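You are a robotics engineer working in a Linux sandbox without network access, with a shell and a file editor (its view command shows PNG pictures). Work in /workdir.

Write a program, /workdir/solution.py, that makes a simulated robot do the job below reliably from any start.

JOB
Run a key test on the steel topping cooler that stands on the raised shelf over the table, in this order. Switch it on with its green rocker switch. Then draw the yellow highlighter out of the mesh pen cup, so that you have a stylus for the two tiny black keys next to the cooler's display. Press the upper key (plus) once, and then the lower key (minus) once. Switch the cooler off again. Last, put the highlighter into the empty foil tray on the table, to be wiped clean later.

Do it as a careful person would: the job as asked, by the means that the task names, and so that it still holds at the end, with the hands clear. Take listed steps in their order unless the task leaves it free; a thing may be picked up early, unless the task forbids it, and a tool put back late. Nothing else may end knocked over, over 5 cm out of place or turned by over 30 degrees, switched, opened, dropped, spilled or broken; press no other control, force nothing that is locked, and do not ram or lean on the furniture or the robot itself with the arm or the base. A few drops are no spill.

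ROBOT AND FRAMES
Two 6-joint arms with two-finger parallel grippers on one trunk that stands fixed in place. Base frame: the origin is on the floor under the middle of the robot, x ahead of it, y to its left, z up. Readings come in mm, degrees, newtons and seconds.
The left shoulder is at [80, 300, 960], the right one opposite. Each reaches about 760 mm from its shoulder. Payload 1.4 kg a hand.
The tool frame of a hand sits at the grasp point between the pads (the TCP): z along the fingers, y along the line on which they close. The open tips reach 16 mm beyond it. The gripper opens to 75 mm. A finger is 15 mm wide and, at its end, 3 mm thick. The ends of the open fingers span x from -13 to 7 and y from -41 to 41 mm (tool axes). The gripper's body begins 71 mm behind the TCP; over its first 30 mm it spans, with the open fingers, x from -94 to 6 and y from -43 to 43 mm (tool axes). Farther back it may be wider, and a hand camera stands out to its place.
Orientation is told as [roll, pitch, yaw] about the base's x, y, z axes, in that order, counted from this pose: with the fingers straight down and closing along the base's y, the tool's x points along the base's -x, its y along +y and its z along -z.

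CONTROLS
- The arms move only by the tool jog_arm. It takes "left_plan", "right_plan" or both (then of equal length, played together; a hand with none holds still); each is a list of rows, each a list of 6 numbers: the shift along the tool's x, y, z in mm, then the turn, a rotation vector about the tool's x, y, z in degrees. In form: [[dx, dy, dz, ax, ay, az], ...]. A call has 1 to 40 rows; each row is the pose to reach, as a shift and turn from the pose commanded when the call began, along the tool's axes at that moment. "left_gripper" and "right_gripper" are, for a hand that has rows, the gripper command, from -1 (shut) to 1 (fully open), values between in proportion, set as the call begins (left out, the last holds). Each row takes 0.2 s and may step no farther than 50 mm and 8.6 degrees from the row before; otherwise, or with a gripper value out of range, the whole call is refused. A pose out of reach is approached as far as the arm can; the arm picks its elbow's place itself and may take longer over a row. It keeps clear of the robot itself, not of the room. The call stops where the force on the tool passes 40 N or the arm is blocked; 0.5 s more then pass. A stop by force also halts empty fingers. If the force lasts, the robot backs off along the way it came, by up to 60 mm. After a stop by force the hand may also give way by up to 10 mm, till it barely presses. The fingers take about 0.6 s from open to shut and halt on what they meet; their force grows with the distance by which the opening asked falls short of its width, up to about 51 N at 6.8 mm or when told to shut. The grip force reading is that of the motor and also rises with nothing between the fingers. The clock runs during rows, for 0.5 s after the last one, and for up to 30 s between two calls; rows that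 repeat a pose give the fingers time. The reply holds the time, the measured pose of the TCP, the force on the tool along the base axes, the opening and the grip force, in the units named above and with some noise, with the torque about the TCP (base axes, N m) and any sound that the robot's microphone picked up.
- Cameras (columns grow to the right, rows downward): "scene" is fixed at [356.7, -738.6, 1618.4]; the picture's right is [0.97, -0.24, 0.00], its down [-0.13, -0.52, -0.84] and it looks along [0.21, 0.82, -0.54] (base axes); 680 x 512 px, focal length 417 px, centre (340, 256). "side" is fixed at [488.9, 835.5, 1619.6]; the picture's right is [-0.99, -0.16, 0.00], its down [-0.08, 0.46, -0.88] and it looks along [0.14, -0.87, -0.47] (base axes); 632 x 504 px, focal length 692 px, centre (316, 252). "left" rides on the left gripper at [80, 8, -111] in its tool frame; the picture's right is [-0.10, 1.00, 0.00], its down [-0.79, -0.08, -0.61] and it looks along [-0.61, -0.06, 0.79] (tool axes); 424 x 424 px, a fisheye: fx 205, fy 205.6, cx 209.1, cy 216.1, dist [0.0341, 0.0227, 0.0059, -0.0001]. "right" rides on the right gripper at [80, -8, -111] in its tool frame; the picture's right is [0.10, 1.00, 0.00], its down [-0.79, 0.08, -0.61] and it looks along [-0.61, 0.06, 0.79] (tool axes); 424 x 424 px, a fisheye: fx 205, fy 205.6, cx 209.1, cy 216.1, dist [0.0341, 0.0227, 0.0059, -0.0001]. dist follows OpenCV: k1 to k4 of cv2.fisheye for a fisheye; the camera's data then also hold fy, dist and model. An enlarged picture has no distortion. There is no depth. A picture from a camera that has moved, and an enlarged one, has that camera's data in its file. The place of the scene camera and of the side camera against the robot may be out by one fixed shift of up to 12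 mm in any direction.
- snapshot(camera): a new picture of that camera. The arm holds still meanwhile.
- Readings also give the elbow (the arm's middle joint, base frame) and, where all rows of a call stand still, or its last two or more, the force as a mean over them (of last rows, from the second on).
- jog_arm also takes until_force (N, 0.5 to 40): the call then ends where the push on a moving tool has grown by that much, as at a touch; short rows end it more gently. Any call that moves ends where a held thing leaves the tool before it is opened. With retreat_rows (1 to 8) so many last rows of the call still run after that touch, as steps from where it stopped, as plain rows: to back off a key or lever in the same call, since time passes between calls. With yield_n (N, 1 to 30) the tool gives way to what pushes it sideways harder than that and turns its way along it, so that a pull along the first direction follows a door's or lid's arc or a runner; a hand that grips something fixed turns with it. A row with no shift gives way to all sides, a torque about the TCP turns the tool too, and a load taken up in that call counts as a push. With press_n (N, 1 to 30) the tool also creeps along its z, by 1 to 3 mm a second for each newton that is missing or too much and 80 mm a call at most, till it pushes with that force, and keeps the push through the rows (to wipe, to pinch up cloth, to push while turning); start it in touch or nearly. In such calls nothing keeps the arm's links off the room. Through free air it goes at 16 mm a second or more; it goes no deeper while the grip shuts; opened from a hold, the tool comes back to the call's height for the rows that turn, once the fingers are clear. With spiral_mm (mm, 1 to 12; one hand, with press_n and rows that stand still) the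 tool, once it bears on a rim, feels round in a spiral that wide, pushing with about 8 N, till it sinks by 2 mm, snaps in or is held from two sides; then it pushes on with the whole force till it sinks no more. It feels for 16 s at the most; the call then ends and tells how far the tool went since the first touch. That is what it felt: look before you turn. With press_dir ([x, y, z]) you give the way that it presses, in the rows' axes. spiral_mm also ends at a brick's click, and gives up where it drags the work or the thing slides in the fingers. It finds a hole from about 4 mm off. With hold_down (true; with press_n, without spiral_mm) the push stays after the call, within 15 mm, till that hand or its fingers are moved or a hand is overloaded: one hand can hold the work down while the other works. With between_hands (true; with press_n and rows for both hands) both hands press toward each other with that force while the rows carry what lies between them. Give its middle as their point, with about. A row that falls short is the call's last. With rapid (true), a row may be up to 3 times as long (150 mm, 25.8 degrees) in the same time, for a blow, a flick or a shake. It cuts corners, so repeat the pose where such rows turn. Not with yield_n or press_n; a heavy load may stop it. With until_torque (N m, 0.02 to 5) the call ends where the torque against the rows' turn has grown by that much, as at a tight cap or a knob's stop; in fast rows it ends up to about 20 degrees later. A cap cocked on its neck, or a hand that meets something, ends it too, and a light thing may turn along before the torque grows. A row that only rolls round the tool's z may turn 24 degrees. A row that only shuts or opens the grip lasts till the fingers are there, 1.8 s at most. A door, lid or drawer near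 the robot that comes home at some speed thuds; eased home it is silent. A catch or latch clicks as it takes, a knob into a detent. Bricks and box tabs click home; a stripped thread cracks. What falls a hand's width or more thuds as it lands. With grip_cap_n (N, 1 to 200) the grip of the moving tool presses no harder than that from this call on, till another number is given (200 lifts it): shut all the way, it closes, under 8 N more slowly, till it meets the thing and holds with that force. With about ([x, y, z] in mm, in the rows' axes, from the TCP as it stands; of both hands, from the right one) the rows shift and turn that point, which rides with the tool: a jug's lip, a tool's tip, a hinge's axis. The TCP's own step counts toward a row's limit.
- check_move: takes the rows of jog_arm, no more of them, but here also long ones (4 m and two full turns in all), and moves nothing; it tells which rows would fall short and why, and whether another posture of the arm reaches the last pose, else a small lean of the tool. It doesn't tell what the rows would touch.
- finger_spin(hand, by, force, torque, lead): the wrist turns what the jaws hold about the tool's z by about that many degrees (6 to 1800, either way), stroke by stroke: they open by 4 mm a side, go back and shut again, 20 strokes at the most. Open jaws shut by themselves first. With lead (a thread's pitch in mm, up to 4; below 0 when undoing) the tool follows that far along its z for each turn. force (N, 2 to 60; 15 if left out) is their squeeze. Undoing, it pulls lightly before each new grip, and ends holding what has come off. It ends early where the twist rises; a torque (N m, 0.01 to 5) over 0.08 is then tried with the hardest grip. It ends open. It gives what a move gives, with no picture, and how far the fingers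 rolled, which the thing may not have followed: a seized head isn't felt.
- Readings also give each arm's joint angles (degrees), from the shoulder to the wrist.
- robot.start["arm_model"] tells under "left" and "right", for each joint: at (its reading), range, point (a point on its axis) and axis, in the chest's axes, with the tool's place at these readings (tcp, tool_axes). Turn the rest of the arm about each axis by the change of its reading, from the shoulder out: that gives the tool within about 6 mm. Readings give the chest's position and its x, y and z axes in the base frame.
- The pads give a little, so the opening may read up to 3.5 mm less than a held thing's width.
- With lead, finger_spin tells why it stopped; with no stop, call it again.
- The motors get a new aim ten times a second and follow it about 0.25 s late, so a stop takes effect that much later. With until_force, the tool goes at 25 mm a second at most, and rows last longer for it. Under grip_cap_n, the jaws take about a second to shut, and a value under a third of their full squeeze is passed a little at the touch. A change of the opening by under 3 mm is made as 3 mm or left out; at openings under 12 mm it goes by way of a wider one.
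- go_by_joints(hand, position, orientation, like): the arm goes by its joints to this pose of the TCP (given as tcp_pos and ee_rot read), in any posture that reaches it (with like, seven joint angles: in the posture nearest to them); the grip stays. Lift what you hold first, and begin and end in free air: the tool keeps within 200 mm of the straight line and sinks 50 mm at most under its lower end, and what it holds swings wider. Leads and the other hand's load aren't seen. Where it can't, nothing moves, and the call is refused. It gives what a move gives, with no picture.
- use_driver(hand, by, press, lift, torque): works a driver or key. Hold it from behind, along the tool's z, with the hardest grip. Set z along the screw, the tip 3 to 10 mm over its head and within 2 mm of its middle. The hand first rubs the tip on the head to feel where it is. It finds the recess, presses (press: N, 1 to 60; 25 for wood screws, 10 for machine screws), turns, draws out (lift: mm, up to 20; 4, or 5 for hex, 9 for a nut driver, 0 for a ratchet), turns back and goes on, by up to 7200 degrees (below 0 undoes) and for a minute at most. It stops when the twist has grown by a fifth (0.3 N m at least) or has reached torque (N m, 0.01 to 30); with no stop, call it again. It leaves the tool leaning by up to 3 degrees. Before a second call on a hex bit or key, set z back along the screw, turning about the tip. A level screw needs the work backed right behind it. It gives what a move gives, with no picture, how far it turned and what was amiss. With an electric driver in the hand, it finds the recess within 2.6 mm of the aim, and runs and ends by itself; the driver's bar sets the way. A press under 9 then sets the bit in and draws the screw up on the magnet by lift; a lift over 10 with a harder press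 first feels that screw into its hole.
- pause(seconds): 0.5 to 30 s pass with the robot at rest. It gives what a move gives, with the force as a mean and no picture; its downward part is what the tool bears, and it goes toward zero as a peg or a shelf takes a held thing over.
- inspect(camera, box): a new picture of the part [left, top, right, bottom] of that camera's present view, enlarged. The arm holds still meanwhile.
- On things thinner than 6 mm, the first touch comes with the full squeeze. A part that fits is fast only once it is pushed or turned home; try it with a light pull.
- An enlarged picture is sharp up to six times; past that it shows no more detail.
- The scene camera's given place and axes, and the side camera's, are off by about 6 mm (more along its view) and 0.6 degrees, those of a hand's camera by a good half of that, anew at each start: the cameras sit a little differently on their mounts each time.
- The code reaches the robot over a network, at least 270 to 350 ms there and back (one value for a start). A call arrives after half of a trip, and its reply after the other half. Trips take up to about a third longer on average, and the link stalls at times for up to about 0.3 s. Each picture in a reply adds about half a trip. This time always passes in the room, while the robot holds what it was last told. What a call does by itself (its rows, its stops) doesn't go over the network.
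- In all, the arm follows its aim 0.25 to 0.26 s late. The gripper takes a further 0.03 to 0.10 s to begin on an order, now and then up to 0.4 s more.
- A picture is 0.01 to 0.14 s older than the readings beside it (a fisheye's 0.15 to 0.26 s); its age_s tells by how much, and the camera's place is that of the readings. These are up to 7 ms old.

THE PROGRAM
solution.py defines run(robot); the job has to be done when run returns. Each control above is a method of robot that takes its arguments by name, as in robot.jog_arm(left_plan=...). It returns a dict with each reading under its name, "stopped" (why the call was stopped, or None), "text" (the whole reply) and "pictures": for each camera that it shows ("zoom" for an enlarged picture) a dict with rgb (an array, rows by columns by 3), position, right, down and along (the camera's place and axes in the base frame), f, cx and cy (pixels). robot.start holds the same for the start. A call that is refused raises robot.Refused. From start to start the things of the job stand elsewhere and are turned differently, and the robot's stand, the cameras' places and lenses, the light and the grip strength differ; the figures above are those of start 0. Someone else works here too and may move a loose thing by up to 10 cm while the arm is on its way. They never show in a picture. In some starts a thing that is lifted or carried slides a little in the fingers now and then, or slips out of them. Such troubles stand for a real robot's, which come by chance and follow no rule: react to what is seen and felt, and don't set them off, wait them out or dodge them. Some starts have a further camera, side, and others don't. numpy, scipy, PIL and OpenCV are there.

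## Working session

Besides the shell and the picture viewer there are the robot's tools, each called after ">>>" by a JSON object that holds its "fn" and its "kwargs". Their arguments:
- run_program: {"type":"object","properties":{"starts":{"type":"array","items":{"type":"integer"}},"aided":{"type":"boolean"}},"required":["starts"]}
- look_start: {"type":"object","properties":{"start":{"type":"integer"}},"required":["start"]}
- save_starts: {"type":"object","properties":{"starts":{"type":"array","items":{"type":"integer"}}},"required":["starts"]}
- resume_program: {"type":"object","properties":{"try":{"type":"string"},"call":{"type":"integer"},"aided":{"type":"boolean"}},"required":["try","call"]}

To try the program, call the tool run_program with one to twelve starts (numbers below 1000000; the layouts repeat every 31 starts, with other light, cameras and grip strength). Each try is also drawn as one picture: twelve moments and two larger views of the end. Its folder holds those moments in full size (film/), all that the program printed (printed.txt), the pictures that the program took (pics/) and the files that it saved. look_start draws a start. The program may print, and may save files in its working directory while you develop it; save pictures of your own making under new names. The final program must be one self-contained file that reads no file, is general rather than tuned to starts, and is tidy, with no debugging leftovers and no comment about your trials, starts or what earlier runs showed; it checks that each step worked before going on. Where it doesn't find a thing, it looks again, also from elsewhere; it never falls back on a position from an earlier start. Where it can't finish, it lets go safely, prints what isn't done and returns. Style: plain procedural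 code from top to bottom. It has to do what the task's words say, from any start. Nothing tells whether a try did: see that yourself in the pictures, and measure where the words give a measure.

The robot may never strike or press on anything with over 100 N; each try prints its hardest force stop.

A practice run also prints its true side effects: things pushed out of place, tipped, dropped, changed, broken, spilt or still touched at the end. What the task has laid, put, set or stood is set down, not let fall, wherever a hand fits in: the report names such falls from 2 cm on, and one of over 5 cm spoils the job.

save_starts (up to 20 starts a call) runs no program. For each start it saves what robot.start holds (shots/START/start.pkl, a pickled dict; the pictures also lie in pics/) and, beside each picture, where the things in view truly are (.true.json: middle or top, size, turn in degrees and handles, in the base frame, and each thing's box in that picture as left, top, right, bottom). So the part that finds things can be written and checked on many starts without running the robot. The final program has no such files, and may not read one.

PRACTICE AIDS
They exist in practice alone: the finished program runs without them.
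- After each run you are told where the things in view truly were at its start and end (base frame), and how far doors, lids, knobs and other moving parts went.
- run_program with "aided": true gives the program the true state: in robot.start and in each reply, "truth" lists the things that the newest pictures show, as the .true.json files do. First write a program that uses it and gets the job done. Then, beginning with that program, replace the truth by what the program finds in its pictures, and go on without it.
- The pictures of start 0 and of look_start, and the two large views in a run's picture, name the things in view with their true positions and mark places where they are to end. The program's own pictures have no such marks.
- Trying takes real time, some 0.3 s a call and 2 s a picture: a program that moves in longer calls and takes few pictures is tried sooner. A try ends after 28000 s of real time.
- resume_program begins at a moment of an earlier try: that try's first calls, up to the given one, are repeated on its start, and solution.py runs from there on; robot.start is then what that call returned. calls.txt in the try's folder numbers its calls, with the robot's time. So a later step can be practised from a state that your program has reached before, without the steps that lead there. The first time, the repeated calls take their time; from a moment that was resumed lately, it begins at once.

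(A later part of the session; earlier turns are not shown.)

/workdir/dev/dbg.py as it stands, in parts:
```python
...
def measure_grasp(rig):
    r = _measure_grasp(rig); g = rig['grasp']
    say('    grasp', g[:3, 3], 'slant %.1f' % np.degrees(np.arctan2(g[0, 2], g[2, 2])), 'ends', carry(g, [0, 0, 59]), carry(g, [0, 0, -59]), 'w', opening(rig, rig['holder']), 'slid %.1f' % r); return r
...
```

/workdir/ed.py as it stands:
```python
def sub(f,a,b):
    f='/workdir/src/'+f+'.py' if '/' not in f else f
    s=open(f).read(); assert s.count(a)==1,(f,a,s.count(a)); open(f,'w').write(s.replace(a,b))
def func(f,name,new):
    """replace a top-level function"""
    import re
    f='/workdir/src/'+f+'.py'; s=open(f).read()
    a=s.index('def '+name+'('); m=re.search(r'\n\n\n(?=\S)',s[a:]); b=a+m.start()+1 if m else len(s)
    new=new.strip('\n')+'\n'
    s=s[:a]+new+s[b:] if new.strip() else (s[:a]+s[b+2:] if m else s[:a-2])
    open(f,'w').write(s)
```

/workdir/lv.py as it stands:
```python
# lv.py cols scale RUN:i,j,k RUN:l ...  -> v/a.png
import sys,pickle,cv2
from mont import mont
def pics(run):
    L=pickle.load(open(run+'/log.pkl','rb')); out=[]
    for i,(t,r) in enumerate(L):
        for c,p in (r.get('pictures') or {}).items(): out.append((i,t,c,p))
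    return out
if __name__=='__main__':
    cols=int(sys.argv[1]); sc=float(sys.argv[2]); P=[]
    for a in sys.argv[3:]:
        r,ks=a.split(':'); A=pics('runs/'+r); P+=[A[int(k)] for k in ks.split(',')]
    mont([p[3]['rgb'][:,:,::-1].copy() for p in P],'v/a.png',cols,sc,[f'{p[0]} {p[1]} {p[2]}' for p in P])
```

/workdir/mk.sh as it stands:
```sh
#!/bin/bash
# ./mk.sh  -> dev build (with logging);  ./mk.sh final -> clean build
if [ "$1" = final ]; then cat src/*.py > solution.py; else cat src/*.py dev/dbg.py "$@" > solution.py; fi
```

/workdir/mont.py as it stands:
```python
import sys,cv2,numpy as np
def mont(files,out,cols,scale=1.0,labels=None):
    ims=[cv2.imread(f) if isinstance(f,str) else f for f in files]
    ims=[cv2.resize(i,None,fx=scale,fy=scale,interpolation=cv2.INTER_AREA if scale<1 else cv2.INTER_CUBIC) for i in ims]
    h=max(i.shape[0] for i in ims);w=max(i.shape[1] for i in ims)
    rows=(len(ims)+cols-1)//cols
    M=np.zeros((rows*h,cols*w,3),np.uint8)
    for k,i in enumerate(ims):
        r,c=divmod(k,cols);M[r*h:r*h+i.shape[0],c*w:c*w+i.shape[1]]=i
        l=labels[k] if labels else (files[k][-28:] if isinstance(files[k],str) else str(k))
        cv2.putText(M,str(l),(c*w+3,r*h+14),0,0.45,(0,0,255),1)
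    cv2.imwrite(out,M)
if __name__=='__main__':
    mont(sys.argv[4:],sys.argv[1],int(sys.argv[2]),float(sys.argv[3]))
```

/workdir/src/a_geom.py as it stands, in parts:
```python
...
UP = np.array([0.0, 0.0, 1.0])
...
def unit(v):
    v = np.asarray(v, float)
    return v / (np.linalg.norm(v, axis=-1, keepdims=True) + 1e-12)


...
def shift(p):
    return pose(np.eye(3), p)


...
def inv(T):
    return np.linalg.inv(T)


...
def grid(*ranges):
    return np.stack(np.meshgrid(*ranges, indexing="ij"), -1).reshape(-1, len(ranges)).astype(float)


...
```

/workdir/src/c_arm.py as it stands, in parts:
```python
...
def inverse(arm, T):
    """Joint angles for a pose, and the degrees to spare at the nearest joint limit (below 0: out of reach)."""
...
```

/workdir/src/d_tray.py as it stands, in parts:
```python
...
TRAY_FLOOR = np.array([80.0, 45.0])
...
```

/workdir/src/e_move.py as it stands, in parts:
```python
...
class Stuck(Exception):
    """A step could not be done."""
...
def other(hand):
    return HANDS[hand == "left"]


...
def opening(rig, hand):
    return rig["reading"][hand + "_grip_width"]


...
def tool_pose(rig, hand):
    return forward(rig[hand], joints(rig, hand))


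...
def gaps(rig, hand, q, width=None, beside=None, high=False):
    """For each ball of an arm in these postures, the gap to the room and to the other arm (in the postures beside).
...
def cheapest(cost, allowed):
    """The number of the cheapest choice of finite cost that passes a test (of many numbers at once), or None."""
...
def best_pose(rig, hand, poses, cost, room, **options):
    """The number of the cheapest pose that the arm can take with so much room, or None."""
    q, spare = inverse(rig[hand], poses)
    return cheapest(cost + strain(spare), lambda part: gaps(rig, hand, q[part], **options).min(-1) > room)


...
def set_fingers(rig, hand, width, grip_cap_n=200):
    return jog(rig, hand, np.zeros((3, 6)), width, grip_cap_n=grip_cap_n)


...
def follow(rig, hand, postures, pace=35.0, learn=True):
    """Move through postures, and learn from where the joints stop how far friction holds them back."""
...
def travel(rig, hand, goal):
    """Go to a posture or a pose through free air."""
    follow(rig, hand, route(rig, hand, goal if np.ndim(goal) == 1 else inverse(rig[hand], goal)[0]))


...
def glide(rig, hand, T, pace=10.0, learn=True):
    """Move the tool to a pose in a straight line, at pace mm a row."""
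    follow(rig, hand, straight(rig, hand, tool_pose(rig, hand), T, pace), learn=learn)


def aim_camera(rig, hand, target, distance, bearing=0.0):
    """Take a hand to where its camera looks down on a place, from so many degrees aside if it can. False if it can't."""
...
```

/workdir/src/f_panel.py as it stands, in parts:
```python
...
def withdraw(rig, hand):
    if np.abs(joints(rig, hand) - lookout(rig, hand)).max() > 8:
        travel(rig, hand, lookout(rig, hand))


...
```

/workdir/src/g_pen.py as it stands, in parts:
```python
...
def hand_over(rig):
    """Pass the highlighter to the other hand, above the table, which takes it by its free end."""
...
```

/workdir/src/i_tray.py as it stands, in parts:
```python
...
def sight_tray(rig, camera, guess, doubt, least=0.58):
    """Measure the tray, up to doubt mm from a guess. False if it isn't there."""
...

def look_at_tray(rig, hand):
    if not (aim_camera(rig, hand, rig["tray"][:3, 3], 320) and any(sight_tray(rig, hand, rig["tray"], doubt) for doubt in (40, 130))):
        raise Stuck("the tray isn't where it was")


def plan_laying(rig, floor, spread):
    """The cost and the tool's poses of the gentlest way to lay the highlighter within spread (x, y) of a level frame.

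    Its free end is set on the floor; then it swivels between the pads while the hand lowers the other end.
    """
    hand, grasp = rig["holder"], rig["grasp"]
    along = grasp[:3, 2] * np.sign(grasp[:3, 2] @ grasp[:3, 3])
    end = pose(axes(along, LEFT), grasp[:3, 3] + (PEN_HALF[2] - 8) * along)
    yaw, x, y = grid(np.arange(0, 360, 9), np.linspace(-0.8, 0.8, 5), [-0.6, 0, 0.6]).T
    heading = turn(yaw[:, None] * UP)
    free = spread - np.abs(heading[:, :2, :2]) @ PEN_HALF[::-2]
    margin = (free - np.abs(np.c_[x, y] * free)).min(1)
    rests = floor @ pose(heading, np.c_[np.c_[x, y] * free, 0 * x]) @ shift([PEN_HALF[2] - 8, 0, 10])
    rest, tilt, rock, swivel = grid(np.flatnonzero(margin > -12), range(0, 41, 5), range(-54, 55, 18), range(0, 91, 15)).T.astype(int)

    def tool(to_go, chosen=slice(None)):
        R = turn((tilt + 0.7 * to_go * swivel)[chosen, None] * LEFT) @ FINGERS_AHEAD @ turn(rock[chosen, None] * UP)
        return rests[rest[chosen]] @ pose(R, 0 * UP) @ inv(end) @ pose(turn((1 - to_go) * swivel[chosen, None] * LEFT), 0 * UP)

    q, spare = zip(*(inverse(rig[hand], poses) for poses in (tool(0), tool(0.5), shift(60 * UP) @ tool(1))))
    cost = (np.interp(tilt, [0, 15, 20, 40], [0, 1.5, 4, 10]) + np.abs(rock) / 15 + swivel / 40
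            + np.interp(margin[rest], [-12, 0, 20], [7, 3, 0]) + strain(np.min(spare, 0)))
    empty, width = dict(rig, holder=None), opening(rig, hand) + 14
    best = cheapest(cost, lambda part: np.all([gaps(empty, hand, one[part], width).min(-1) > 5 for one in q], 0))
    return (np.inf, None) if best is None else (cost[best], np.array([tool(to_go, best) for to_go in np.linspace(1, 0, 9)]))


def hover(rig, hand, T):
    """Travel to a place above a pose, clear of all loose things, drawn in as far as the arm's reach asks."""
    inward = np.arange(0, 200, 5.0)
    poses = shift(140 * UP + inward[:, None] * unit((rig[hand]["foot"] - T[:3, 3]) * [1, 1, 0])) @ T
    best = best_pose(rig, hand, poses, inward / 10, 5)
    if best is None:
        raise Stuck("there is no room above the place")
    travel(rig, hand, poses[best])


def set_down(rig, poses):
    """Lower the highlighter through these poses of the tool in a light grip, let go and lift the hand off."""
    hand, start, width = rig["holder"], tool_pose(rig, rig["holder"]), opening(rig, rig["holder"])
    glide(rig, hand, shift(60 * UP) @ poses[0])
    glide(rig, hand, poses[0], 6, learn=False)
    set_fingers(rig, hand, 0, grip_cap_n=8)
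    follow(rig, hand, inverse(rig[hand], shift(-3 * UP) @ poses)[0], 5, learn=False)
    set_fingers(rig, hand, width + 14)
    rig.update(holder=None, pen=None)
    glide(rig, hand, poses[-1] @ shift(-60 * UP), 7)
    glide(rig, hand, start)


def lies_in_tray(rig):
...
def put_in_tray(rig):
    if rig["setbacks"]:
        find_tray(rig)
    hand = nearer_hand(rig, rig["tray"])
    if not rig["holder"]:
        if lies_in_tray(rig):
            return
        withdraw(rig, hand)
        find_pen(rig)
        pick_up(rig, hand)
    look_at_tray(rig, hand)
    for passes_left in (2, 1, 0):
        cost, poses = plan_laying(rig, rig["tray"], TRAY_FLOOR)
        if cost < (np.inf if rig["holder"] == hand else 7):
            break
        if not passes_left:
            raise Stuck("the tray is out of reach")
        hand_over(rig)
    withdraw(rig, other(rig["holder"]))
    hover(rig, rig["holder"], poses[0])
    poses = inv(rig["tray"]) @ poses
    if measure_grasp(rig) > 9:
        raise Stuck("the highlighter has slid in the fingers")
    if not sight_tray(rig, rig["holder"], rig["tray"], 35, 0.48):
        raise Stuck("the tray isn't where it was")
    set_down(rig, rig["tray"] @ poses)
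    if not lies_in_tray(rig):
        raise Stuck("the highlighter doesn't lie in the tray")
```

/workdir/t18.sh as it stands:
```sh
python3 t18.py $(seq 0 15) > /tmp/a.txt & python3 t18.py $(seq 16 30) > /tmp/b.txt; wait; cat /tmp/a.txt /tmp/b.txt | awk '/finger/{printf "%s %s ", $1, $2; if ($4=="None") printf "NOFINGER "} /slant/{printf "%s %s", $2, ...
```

View /workdir/runs/011_start28/film.png

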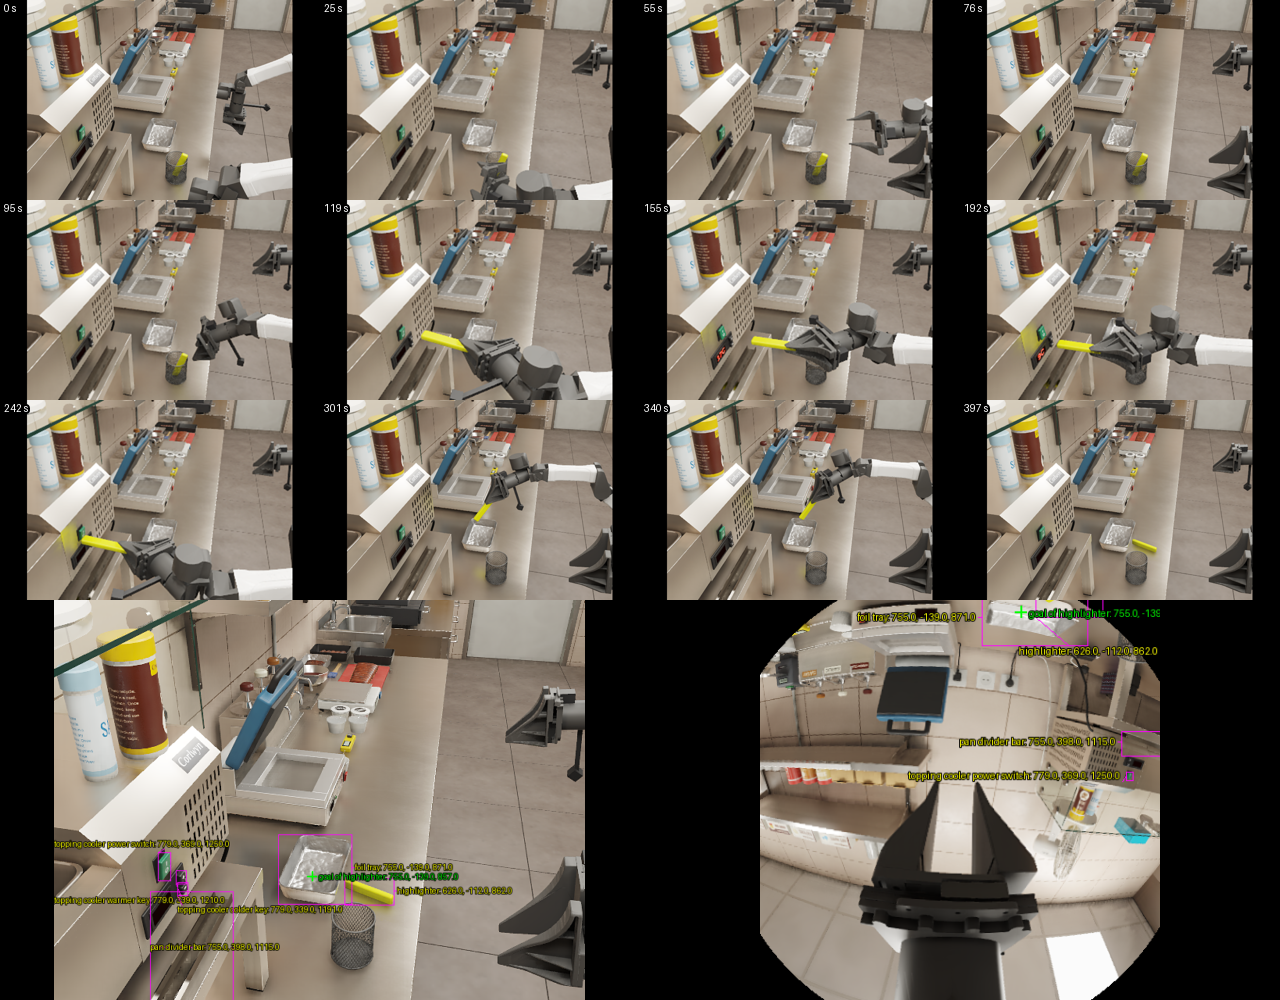

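```bash
cd /workdir && python3 - <<'E'
from ed import *
sub('i_tray','''for poses in (tool(0), tool(0.5), shift(60 * UP) @ tool(1))))''','''for poses in (tool(0), tool(1), shift(60 * UP) @ tool(1))))''')
sub('i_tray','''    empty, width = dict(rig, holder=None), opening(rig, hand) + 14
    best = cheapest(cost, lambda part: np.all([gaps(empty, hand, one[part], width).min(-1) > 5 for one in q], 0))''',
'''    released, width = dict(rig, holder=None), opening(rig, hand) + 14
    best = cheapest(cost, lambda part: np.c_[gaps(released, hand, q[0][part], width), gaps(rig, hand, q[1][part])].min(-1) > 5)''')
func('i_tray','hover','''
def hover(rig, hand, T):
    """Travel to a place above a pose, clear of all loose things, drawn in as far as the arm's reach asks."""
    height, inward = grid(range(60, 141, 20), range(-100, 200, 10)).T
    poses = shift(height[:, None] * UP + inward[:, None] * unit((rig[hand]["foot"] - T[:3, 3]) * [1, 1, 0])) @ T
    best = best_pose(rig, hand, poses, (np.abs(inward) - 2 * height) / 10, 5)
    if best is None:
        raise Stuck("there is no room above the place")
    travel(rig, hand, poses[best])
''')
func('i_tray','set_down','''
def set_down(rig, poses):
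    """Lower the highlighter through these poses of the tool in a light grip, let go and lift the hand off."""
    hand, start, width = rig["holder"], tool_pose(rig, rig["holder"]), opening(rig, rig["holder"])
    glide(rig, hand, shift(60 * UP) @ poses[0])
    glide(rig, hand, poses[0], 6, learn=False)
    set_fingers(rig, hand, 0, grip_cap_n=4)
    follow(rig, hand, inverse(rig[hand], shift(-4 * UP) @ poses)[0], 5, learn=False)
    set_fingers(rig, hand, width + 14)
    rig.update(holder=None, pen=None)
    glide(rig, hand, poses[-1] @ shift(-60 * UP), 7)
    glide(rig, hand, start)
''')
sub('i_tray','''    withdraw(rig, other(rig["holder"]))
    hover(rig, rig["holder"], poses[0])
    poses = inv(rig["tray"]) @ poses
    if measure_grasp(rig) > 9:
        raise Stuck("the highlighter has slid in the fingers")
    if not sight_tray(rig, rig["holder"], rig["tray"], 35, 0.48):
        raise Stuck("the tray isn't where it was")
    set_down(rig, rig["tray"] @ poses)
''','''    hover(rig, rig["holder"], poses[0])
    if measure_grasp(rig) > 15:
        raise Stuck("the highlighter has slid in the fingers")
    set_down(rig, poses)
''')
sub('i_tray','''    look_at_tray(rig, hand)
    for passes_left in (2, 1, 0):
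        cost, poses = plan_laying(rig, rig["tray"], TRAY_FLOOR)
        if cost < (np.inf if rig["holder"] == hand else 7):
            break
        if not passes_left:
            raise Stuck("the tray is out of reach")
        hand_over(rig)
''','''    if rig["holder"] != hand and plan_laying(rig, rig["tray"], TRAY_FLOOR)[0] > 5:
        hand_over(rig)
    withdraw(rig, other(rig["holder"]))
    look_at_tray(rig, rig["holder"])
    poses = plan_laying(rig, rig["tray"], TRAY_FLOOR)[1]
    if poses is None:
        hand_over(rig)
        raise Stuck("the tray was out of reach with that grasp")
''')
sub('i_tray','''aim_camera(rig, hand, rig["tray"][:3, 3], 320)''','''aim_camera(rig, hand, rig["tray"][:3, 3], 290)''')
E
./mk.sh && time bash t18.sh | awk '{for(i=1;i<=NF;i++) if($i=="laying" && $(i+2)>5) print}'
```

```text
1 right 25.0 tray 334 5.5 laying right 5.5 tcp [-13.6 4.4 100.9] [ 44.3 -14.4 18.5] pitch 43 70 rock 0 [-69. 13. 115. 48. 70. -78.] 1s
20 left 50.0 tray 524 inf laying right 5.3 tcp [-15.7 -5.1 81.1] [-41.5 -13.5 35.4] pitch 26 40 rock 0 [ 12. 49. 63. 58. 139. 76.] 1s
23 left 45.0 tray 592 inf laying right 8.3 tcp [-11.7 -10.4 74.3] [-27.8 -18.7 43.5] pitch 21 30 rock 0 [ 17. 59. 48. 49. 147. 61.] 1s
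25 right 25.0 tray 331 5.9 laying right 5.9 tcp [ 13.6 -4.4 100.9] [-44.3 14.4 18.5] pitch 43 70 rock 0 [-88. 13. 114. 49. 70. -81.] 1s
28 left 40.0 tray 703 inf laying right 12.6 tcp [ -0.7 -18.6 74.3] [ 9.9 -33.2 43.5] pitch 21 30 rock 0 [ 7. 63. 47. 16. 60. -19.] 2s
real	0m22.123s
user	0m36.222s
sys	0m1.306s
```

>>> {"fn": "run_program", "kwargs": {"starts": [40,63,35,59]}}

```text
start 40: the program ran to its end; ended at 353 s after 214 calls; force stops 0; side effects: none; picture: runs/012_start40/film.png
truly, at the start (base frame, mm): topping cooler power switch middle [802.0, 261.0, 1250.0], turned to -7.0 degrees (shut -7.0, open 7.0); highlighter middle [581.0, -16.0, 914.0], turned -4.0 degrees; topping cooler warmer key middle [797.0, 231.0, 1210.0], slid to -0.0 (shut 0.0, open 2.0); topping cooler colder key middle [797.0, 231.0, 1191.0], slid to -0.0 (shut 0.0, open 2.0); foil tray middle [551.0, -207.0, 871.0], turned 51.0 degrees; mesh pen cup middle [594.0, -15.0, 899.0], turned -4.0 degrees; pan divider bar middle [783.0, 293.0, 1115.0], turned -3.0 degrees
truly, at the end (base frame, mm): topping cooler power switch middle [802.0, 261.0, 1250.0], turned to -7.0 degrees (shut -7.0, open 7.0); highlighter middle [552.0, -212.0, 866.0], turned -141.0 degrees; topping cooler warmer key middle [797.0, 231.0, 1210.0], slid to -0.0 (shut 0.0, open 2.0); topping cooler colder key middle [797.0, 231.0, 1191.0], slid to -0.0 (shut 0.0, open 2.0); foil tray middle [567.0, -197.0, 871.0], turned 50.0 degrees; pan divider bar middle [783.0, 293.0, 1115.0], turned -3.0 degrees
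truly, parts that move: topping cooler power switch turns from -7 (shut) to 7 (open) degrees: -7 at the start, -7 to 7 on the way, -7 at the end; topping cooler warmer key slides from 0 (shut) to 2 (open) mm: -0 at the start, -0 to 2 on the way, -0 at the end; topping cooler colder key slides from 0 (shut) to 2 (open) mm: -0 at the start, -0 to 2 on the way, -0 at the end; tape roll turns from 0 (shut) to 360 (open) degrees: -0 at the start, -0 to -0 on the way, -0 at the end; tray sealer power switch turns from -7 (shut) to 7 (open) degrees: -7 at the start, -7 to -7 on the way, -7 at the end

start 63: the program ran to its end; ended at 599 s after 358 calls; force stops 0; side effects: foil tray was pushed out of place; picture: runs/012_start63/film.png
truly, at the start (base frame, mm): topping cooler power switch middle [752.0, -408.0, 1250.0], turned to -7.0 degrees (shut -7.0, open 7.0); highlighter middle [401.0, -456.0, 914.0], turned -48.0 degrees; foil tray middle [232.0, -586.0, 871.0], turned -153.0 degrees; mesh pen cup middle [411.0, -464.0, 899.0], turned -48.0 degrees; pan divider bar middle [761.0, -372.0, 1115.0], turned -47.0 degrees; pail lid middle [509.0, -408.0, 458.0], turned -126.0 degrees
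truly, at the end (base frame, mm): topping cooler power switch middle [752.0, -408.0, 1250.0], turned to -7.0 degrees (shut -7.0, open 7.0); highlighter middle [269.0, -557.0, 866.0], turned -135.0 degrees; topping cooler warmer key middle [728.0, -426.0, 1210.0], slid to -0.0 (shut 0.0, open 2.0); topping cooler colder key middle [728.0, -426.0, 1191.0], slid to -0.0 (shut 0.0, open 2.0); foil tray middle [289.0, -538.0, 871.0], turned -135.0 degrees; mesh pen cup middle [413.0, -463.0, 899.0], turned -47.0 degrees; pan divider bar middle [761.0, -372.0, 1115.0], turned -47.0 degrees
truly, parts that move: topping cooler power switch turns from -7 (shut) to 7 (open) degrees: -7 at the start, -7 to 7 on the way, -7 at the end; topping cooler warmer key slides from 0 (shut) to 2 (open) mm: -0 at the start, -0 to 1.9 on the way, -0 at the end; topping cooler colder key slides from 0 (shut) to 2 (open) mm: -0 at the start, -0 to 2 on the way, -0 at the end; desk fan speed dial turns from 0 (shut) to 180 (open) degrees: 0 at the start, 0 to 0 on the way, 0 at the end; tape roll turns from 0 (shut) to 360 (open) degrees: -0 at the start, -0 to -0 on the way, -0 at the end
Setback: the rocker didn't flip
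Setback: the highlighter doesn't lie in the tray
Setback: the highlighter could not be measured
Setback: the fingers missed the highlighter
Setback: the fingers missed the highlighter
Setback: the highlighter could not be measured
Setback: the fingers missed the highlighter

start 35: the program ran to its end; ended at 292 s after 180 calls; force stops 0; side effects: none; picture: runs/012_start35/film.png
truly, at the start (base frame, mm): topping cooler power switch middle [403.0, 762.0, 1250.0], turned to -7.0 degrees (shut -7.0, open 7.0); highlighter middle [443.0, 411.0, 914.0], turned 41.0 degrees; topping cooler warmer key middle [421.0, 738.0, 1210.0], slid to -0.0 (shut 0.0, open 2.0); topping cooler colder key middle [421.0, 738.0, 1191.0], slid to -0.0 (shut 0.0, open 2.0); foil tray middle [699.0, 296.0, 871.0], turned 138.0 degrees; mesh pen cup middle [451.0, 420.0, 899.0], turned 41.0 degrees
truly, at the end (base frame, mm): topping cooler power switch middle [403.0, 762.0, 1250.0], turned to -7.0 degrees (shut -7.0, open 7.0); highlighter middle [693.0, 303.0, 866.0], turned 112.0 degrees; topping cooler warmer key middle [421.0, 738.0, 1210.0], slid to -0.0 (shut 0.0, open 2.0); topping cooler colder key middle [421.0, 738.0, 1191.0], slid to -0.0 (shut 0.0, open 2.0); foil tray middle [706.0, 286.0, 871.0], turned 137.0 degrees; mesh pen cup middle [451.0, 420.0, 899.0], turned 41.0 degrees
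truly, parts that move: topping cooler power switch turns from -7 (shut) to 7 (open) degrees: -7 at the start, -7 to 7 on the way, -7 at the end; topping cooler warmer key slides from 0 (shut) to 2 (open) mm: -0 at the start, -0 to 2 on the way, -0 at the end; topping cooler colder key slides from 0 (shut) to 2 (open) mm: -0 at the start, -0 to 2 on the way, -0 at the end; desk fan speed dial turns from 0 (shut) to 180 (open) degrees: 0 at the start, 0 to 0 on the way, 0 at the end; tape roll turns from 0 (shut) to 360 (open) degrees: -0 at the start, -0 to -0 on the way, -0 at the end; tray sealer head turns from 0 (shut) to 62 (open) degrees: -0 at the start, -0 to -0 on the way, -0 at the end; tray sealer power switch turns from -7 (shut) to 7 (open) degrees: -7 at the start, -7 to -7 on the way, -7 at the end
Setback: the highlighter doesn't lie in the tray

start 59: the program ran to its end; ended at 365 s after 224 calls; force stops 0; side effects: none; picture: runs/012_start59/film.png
truly, at the start (base frame, mm): topping cooler power switch middle [779.0, 369.0, 1250.0], turned to -7.0 degrees (shut -7.0, open 7.0); highlighter middle [603.0, 62.0, 914.0], turned 5.0 degrees; topping cooler warmer key middle [779.0, 339.0, 1210.0], slid to -0.0 (shut 0.0, open 2.0); topping cooler colder key middle [779.0, 339.0, 1191.0], slid to -0.0 (shut 0.0, open 2.0); foil tray middle [745.0, -139.0, 871.0], turned -84.0 degrees; mesh pen cup middle [615.0, 65.0, 899.0], turned 5.0 degrees; pan divider bar middle [755.0, 398.0, 1115.0], turned 6.0 degrees
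truly, at the end (base frame, mm): topping cooler power switch middle [779.0, 369.0, 1250.0], turned to -7.0 degrees (shut -7.0, open 7.0); highlighter middle [736.0, -115.0, 885.0], turned 6.0 degrees; topping cooler warmer key middle [779.0, 339.0, 1210.0], slid to -0.0 (shut 0.0, open 2.0); topping cooler colder key middle [779.0, 339.0, 1191.0], slid to -0.0 (shut 0.0, open 2.0); foil tray middle [756.0, -131.0, 871.0], turned -84.0 degrees; pan divider bar middle [755.0, 398.0, 1115.0], turned 6.0 degrees
truly, parts that move: topping cooler power switch turns from -7 (shut) to 7 (open) degrees: -7 at the start, -7 to 7 on the way, -7 at the end; topping cooler warmer key slides from 0 (shut) to 2 (open) mm: -0 at the start, -0 to 1.4 on the way, -0 at the end; topping cooler colder key slides from 0 (shut) to 2 (open) mm: -0 at the start, -0 to 2 on the way, -0 at the end; desk fan speed dial turns from 0 (shut) to 180 (open) degrees: 0 at the start, 0 to 0 on the way, 0 at the end; tape roll turns from 0 (shut) to 360 (open) degrees: -0 at the start, -0 to -0 on the way, -0 at the end; tray sealer head turns from 0 (shut) to 62 (open) degrees: -0 at the start, -0 to -0 on the way, -0 at the end; tray sealer power switch turns from -7 (shut) to 7 (open) degrees: -7 at the start, -7 to -7 on the way, -7 at the end
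Setback: the tray isn't where it was
Setback: the tray isn't where it was
Setback: the tray isn't where it was
Setback: the tray isn't where it was
Setback: the tray isn't where it was
```

```bash
cd /workdir && for s in 40 35; do echo "--- $s"; awk '/look_at_tray<put_in/{p=1} p' runs/012_start$s/trace.txt | cut -c1-170; done; echo --- 63;  awk '/look_at_tray<put_in/{p=1} p' runs/012_start63/trace.txt | head -32 | cut -c1-170
```

```text
--- 40
  [316s] right travel<aim_camera<look_at_tray<put_in_tray q [13. 11. 67. 70. 91.  1.] miss [-1.4  0.1 -2.6] spring [ 24 -91  46 -27  27 -54]
  pic 99 right sight_tray<look_at_tray<put_in_tray<attempt
    tray [ 541.1 -199.8   52.1] moved [-9.2  7.3  1.5] 0.81
    laying right 2.6 tcp [-5.5 -0.2 86.8] [-43.9   5.9  12. ] pitch 33 56 rock 0 [  4.  27. 101.  24.  69. -34.]
  [321s] right travel<hover<put_in_tray<attempt q [  2.  14.  81.  35.  57. -25.] miss [-1.7 -1.7 -1.7] spring [ -9 -62  13 -53 -22 -59]
  pic 100 right view_pen<measure_grasp<put_in_tray
    fit_pen 1 [ 0.6  0.5 -0.6  0.1 -0.3  0. ] 6.6 0.96 [ 553.3 -188.7 1038.7] tilt 143
    grasp [16.9  0.5 40.4] slant 19.0 ends [36.1  0.5 96.2] [ -2.4   0.6 -15.4] w 13.2 slid 1.2
  [324s] right glide<set_down<put_in_tray<attempt q [  2.  14.  99.  17.  57. -25.] miss [ 0.  -1.1 -1.7] spring [  1  53  45 -81 -26 -32]
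  [327s] right glide<set_down<put_in_tray<attempt q [  2.  18. 109.   4.  57. -25.] miss [1.6 0.3 3.7] spring [ -4  81  77 -78 -29 -16]
  fingers right 0 -> 13.9
  [336s] right set_down<put_in_tray<attempt q [  4.  27. 102.  23.  69. -34.] miss [11.4  3.  18.1] spring [ 40 196  57  77 141 -49]
  fingers right 27.2 -> 26.7
  [341s] right glide<set_down<put_in_tray<attempt q [  1.  18. 102.  33.  68. -37.] miss [ 1.9 -0.3  1.8] spring [ -9 -56 -47  24  -8 -17]
  [346s] right glide<set_down<put_in_tray<attempt q [  2.  14.  82.  36.  57. -25.] miss [ 4.2 -0.1  2.6] spring [ 14  43 -15  21 -51  16]
  [349s] right travel<aim_camera<look_at_tray<lies_in_tray q [13. 16. 78. 54. 91.  1.] miss [-0.2 -0.6  0.1] spring [ 26  55 -32   7  25  21]
  pic 101 right sight_tray<look_at_tray<lies_in_tray<put_in_tray
    tray [ 559.  -189.    52.1] moved [19.5 -7.5 -0. ] 0.75
  pic 102 right lies_in_tray<put_in_tray<attempt
    fit_pen 1 [ 4.8  0.3 -0.7 -2.6  5.1 -1.1] 14.9 0.79 [ 552.7 -199.6  857.3] tilt 87
    fit_pen 1 [ 4.3 -0.1  1.6 -3.2  1.2 -2.7] 3.4 0.98 [ 553.4 -202.5  857.7] tilt 91
    fit_pen 1 [ 5.6 -0.7  1.7  1.2 10.5  1.2] 16.6 0.76 [ 492.7 -217.1  914. ] tilt 28
===== clear_hands
  [353s] right travel<withdraw<clear_hands<attempt q [  0. -35. 118.  17.  90.   0.] miss [-2.6  0.4  1.7] spring [  2 -11  46 -56  10 -12]
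--- 35
  [242s] left travel<aim_camera<look_at_tray<put_in_tray q [ 3. 25. 48. 67. 91.  1.] miss [-0.1 -0.7  2.5] spring [-14   0  60 -43  -6  24]
  pic 78 left sight_tray<look_at_tray<put_in_tray<attempt
    tray [693.7 295.6 -42.5] moved [-18.3  10.    1.5] 0.65
    laying left 3.3 tcp [-15.9  -0.5  87.6] [-50.7  -0.5  22.9] pitch 26 44 rock -0 [-10.  59.  48.  41.  56. -41.]
  [246s] left travel<hover<put_in_tray<attempt q [-11.  48.  32.  49.  44. -30.] miss [2.1 2.3 2.8] spring [-15  38 -31   9 -25 -46]
  pic 79 left view_pen<measure_grasp<put_in_tray
    fit_pen 1 [-1.7  0.2  4.3 -0.3 -4.7 -0.1] 5.6 0.94 [ 676.9  287.5 1044.8] tilt 39
    grasp [18.9 -0.2 43.2] slant -154.4 ends [ -6.6  -0.5 -10. ] [44.4  0.1 96.4] w 12.9 slid 8.4
  [250s] left glide<set_down<put_in_tray<attempt q [-10.  51.  45.  32.  45. -30.] miss [-1.   1.3  4. ] spring [ 18  67  31 -55  51  31]
  [254s] left glide<set_down<put_in_tray<attempt q [-10.  51.  59.  19.  45. -30.] miss [4.9 0.2 7.7] spring [ 19  69  52 123  63   2]
  fingers left 0 -> 13.8
  [261s] left set_down<put_in_tray<attempt q [-10.  59.  48.  40.  56. -41.] miss [ 5.2  0.2 10.5] spring [ 19 130 -16 103  98 -24]
  fingers left 26.9 -> 26.7
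  [267s] left glide<set_down<put_in_tray<attempt q [-13.  50.  54.  46.  54. -45.] miss [ 0.9 -0.1 -4.7] spring [ -25 -125   48    2  -15   -1]
  [272s] left glide<set_down<put_in_tray<attempt q [-11.  48.  33.  48.  44. -30.] miss [ 1.5  1.8 -5.7] spring [ 19 -25  27 -32 -42  37]
  [275s] left travel<aim_camera<look_at_tray<lies_in_tray q [ 1. 42. 43. 55. 91.  1.] miss [2.6 0.4 0.1] spring [  15 -102   20   62   16   33]
  pic 80 left sight_tray<look_at_tray<lies_in_tray<put_in_tray
    tray [705.8 286.6 -42.5] moved [15.   1.5 -0. ] 0.60
  pic 81 left lies_in_tray<put_in_tray<attempt
    fit_pen 1 [-16.8   4.2   6.6  11.8 -22.1  -3.9] 105.0 0.26 [612.3 314.8 911.8] tilt 51
    fit_pen 1 [-3.8 -5.5 11.9  6.6 22.3 -1.7] 72.6 0.47 [606.9 308.9 926.5] tilt 40
    fit_pen 1 [ 7.2  3.5  9.8 22.7  8.2  2. ] 84.1 0.47 [668.  301.  884.9] tilt 91
##### Setback: the highlighter doesn't lie in the tray
  [280s] left travel<withdraw<back_off<attempt q [ -0. -35. 118.  17.  90.   0.] miss [-0.9  0.2  5.5] spring [-16 -77  79 -45 -28 -24]
  pic 82 scene find_tray<put_in_tray<attempt
    tray [707.  265.6 -42.5] moved [  13.2 -197.7  -84. ] 0.68
  pic 83 scene sight_tray<find_tray<put_in_tray<attempt
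    tray [707.  265.6 -44. ] moved [ 0.  -0.  -1.5] 0.78
  [287s] left travel<aim_camera<look_at_tray<lies_in_tray q [ 4. 26. 74. 32. 91.  1.] miss [-1.9  0.6  1.7] spring [ 21  81 -84  82  20  10]
  pic 84 left sight_tray<look_at_tray<lies_in_tray<put_in_tray
    tray [704.  286.7 -42.5] moved [-16.8  13.1   1.5] 0.59
  pic 85 left lies_in_tray<put_in_tray<attempt
    fit_pen 1 [-5.8 -2.9  1.2 -9.5 -1.2  3. ] 76.3 0.55 [685.4 302.3 867.8] tilt 89
    fit_pen 1 [-32.7  -5.6  54.7  14.2 -13.    4.1] 110.3 0.78 [564.7 300.9 945.6] tilt 51
    fit_pen 1 [ 1.   8.6 -1.9 -3.1  4.3  5. ] 83.5 0.49 [689.7 302.4 865.6] tilt 87
===== clear_hands
  [292s] left travel<withdraw<clear_hands<attempt q [ -0. -35. 118.  17.  90.   0.] miss [-2.6 -0.2  3.9] spring [ -6 -36  91 -85   3 -28]
--- 63
  [318s] right travel<aim_camera<look_at_tray<put_in_tray q [-58. -23.  93.  78.  91.   2.] miss [0.2 2.4 0.9] spring [-39 -11   5  45 -28 -60]
  pic 115 right sight_tray<look_at_tray<put_in_tray<attempt
    tray [ 232.  -587.2   27.5] moved [3.  0.1 1.5] 0.65
    laying right 5.6 tcp [14.  -5.3 98.9] [-42.6  13.1  18.3] pitch 44 71 rock 0 [-69.  14. 114.  49.  71. -78.]
  [323s] right travel<hover<put_in_tray<attempt q [-72.   8.  84.  78.  45. -78.] miss [-0.5 -0.3 -0.9] spring [-28  37 -80  34 -50 -40]
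  pic 116 right view_pen<measure_grasp<put_in_tray
    fit_pen 1 [-0.8 -0.7 -0.  -0.3 -1.  -0. ] 8.3 0.95 [ 263.5 -582.1 1006.5] tilt 21
    grasp [17.6  0.7 41.4] slant -154.8 ends [ -7.5   0.4 -12. ] [42.7  1.1 94.8] w 13.0 slid 1.9
  [326s] right glide<set_down<put_in_tray<attempt q [-72.   7.  95.  69.  45. -78.] miss [-0.1 -3.1  0. ] spring [-11 -73  54 -52 -43 -32]
  [329s] right glide<set_down<put_in_tray<attempt q [-72.   8. 107.  56.  45. -78.] miss [-0.1 -1.5  3.2] spring [  6  87  48 -46 -25 -15]
  fingers right 0 -> 13.9
  [338s] right set_down<put_in_tray<attempt q [-69.  14. 114.  48.  71. -78.] miss [ 3.5 -1.8 10.6] spring [  30  162  139 -172  117    4]
  fingers right 27.0 -> 26.8
  [343s] right glide<set_down<put_in_tray<attempt q [-73.  10. 105.  62.  71. -81.] miss [-0.5 -2.1  1.2] spring [  7 -82 -27  11  47 -13]
  [348s] right glide<set_down<put_in_tray<attempt q [-72.   8.  84.  79.  45. -78.] miss [ 0.8 -0.8 -1.6] spring [ 23  18 -65  51 -23  27]
  [352s] right travel<aim_camera<look_at_tray<lies_in_tray q [-58.  -3.  96.  64.  91.   1.] miss [-0.2 -1.3  1.8] spring [ 47 -59  57 -47  60  53]
  pic 117 right sight_tray<look_at_tray<lies_in_tray<put_in_tray
    tray [ 256.1 -581.4   27.5] moved [24. -6.  0.] 0.74
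  pic 118 right lies_in_tray<put_in_tray<attempt
    fit_pen 1 [ 9.  10.2 11.7  7.9 -1.2  1.1] 39.6 0.61 [ 205.4 -575.7  891.9] tilt 76
    fit_pen 1 [-14.4   2.8  -0.4   0.4   0.2  -0.8] 47.3 0.49 [ 210.5 -586.6  876.4] tilt 90
    fit_pen 1 [ 3.5 14.3  1.6 -2.9  1.5  0.1] 46.7 0.54 [ 207.5 -588.2  871.3] tilt 87
##### Setback: the highlighter doesn't lie in the tray
  [357s] right travel<withdraw<back_off<attempt q [  0. -35. 118.  17.  90.   0.] miss [-2.6  2.9  2.6] spring [  6 -10  62 -86   2 -39]
  pic 119 scene find_tray<put_in_tray<attempt
    tray [ 250.9 -581.4   26. ] moved [-104.5 -109.8   73.5] 0.88
  pic 120 scene sight_tray<find_tray<put_in_tray<attempt
    tray [ 251.6 -582.7   27.5] moved [ 0.  -1.5  1.5] 0.91
  [364s] right travel<aim_camera<look_at_tray<lies_in_tray q [-55.  -2.  94.  64.  91.   1.] miss [-0.7 -1.1  0.6] spring [-10  25 -45  40  -4  25]
  pic 121 right sight_tray<look_at_tray<lies_in_tray<put_in_tray
    tray [ 254.3 -581.3   27.5] moved [3. 0. 0.] 0.71
  pic 122 right lies_in_tray<put_in_tray<attempt
```

```bash
cd /workdir && grep -n 'pic.*lies_in_tray<put' runs/012_start59/trace.txt | tail -2; awk '/look_at_tray<put_in/{p=1} p' runs/012_start59/trace.txt | grep 'tray \[\|laying\|####\|set_down\|fit_pen' | cut -c1-150; python3 lv.py 4 0.8 012_start40:102 012_start35:81,85 012_start63:118,122,-1 012_start59:-1,-4
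```

```text
305:  pic 113 right sight_tray<look_at_tray<lies_in_tray<put_in_tray
307:  pic 114 right lies_in_tray<put_in_tray<attempt
    tray [ 748.1 -153.7  -84.1] moved [ 9. 15.  0.] 0.58
    tray [ 748.1 -153.7  -84.1] moved [ 9. 15.  0.] 0.55
##### Setback: the tray isn't where it was
    tray [ 735.2 -146.   -84.1] moved [   9.1 -118.3  -88.5] 0.71
    tray [ 732.2 -146.3  -84.1] moved [ 0. -3.  0.] 0.84
    tray [ 746.1 -149.4  -84.1] moved [ 4.5 13.5  0. ] 0.57
    tray [ 747.7 -150.7  -84.1] moved [ 6. 15.  0.] 0.54
##### Setback: the tray isn't where it was
    tray [ 735.2 -146.   -84.1] moved [   9.1 -118.3  -88.5] 0.71
    tray [ 732.2 -146.3  -84.1] moved [ 0. -3.  0.] 0.83
    tray [ 747.7 -150.7  -84.1] moved [ 6. 15.  0.] 0.57
    tray [ 747.7 -150.7  -84.1] moved [ 6. 15.  0.] 0.55
##### Setback: the tray isn't where it was
    tray [ 735.2 -146.   -84.1] moved [   9.1 -118.3  -88.5] 0.70
    tray [ 732.2 -146.3  -84.1] moved [ 0. -3.  0.] 0.84
    tray [ 752.1 -148.7  -84.1] moved [ 4.5 19.5  0. ] 0.57
    tray [ 749.1 -149.   -84.1] moved [ 4.5 16.5  0. ] 0.55
##### Setback: the tray isn't where it was
    tray [ 733.7 -146.1  -84.1] moved [   7.6 -118.3  -88.5] 0.69
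    tray [ 732.2 -146.3  -84.1] moved [ 0.  -1.5  0. ] 0.85
    tray [ 747.7 -150.7  -84.1] moved [ 6. 15.  0.] 0.57
    tray [ 746.4 -152.3  -84.1] moved [ 7.5 13.5  0. ] 0.55
##### Setback: the tray isn't where it was
    tray [ 733.7 -146.1  -84.1] moved [   7.6 -118.3  -88.5] 0.69
    tray [ 732.2 -146.3  -84.1] moved [ 0.  -1.5  0. ] 0.85
    tray [ 747.6 -149.2  -84.1] moved [ 4.5 15.   0. ] 0.60
    laying right 14.2 tcp [-21.6  -8.5  86.4] [ -3.5 -33.5  42.8] pitch 17 29 rock -17 [ 5. 67. 39. 20. 55. -3.]
    fit_pen 1 [-0.3  0.4 -0.3 -0.   0.4  0. ] 4.5 0.96 [ 740.8 -112.3 1044.2] tilt 141
  [337s] right glide<set_down<put_in_tray<attempt q [ 9. 55. 48.  4. 69.  5.] miss [-1.9 -0.5 -3.2] spring [-21  92 -33 -25 -37 -16]
  [341s] right glide<set_down<put_in_tray<attempt q [ 9. 58. 58. -8. 69.  5.] miss [ 1.8 -0.9  7.1] spring [ -8 107  38   1 -25 -28]
  [347s] right set_down<put_in_tray<attempt q [ 5. 67. 40. 19. 55. -3.] miss [ 6.3  0.7 18.4] spring [-12 188 -57 236  10 -46]
  [352s] right glide<set_down<put_in_tray<attempt q [ 1. 52. 61. 15. 53. -6.] miss [1.7 0.5 1.5] spring [-27 -81   9  26 -42 -24]
  [357s] right glide<set_down<put_in_tray<attempt q [ 9. 51. 38. 19. 69.  5.] miss [ 1.1 -2.7 -0.7] spring [ 40   7  85 -79  32  16]
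    tray [ 766.4 -141.2  -84.1] moved [-6.  19.5  0. ] 0.78
    fit_pen 1 [-1.3  2.2  6.4  5.1  8.1 12.8] 29.5 0.75 [ 752.  -123.   882.4] tilt 72
    fit_pen 1 [ -8.8   1.1   9.3 -12.3  -0.9  18.2] 47.2 0.60 [ 790.9 -108.2  858.1] tilt 78
    fit_pen 1 [ -1.6  -8.2  10.6   8.9 -15.3 -10.6] 19.3 1.00 [ 782.6 -112.   863.6] tilt 74
```

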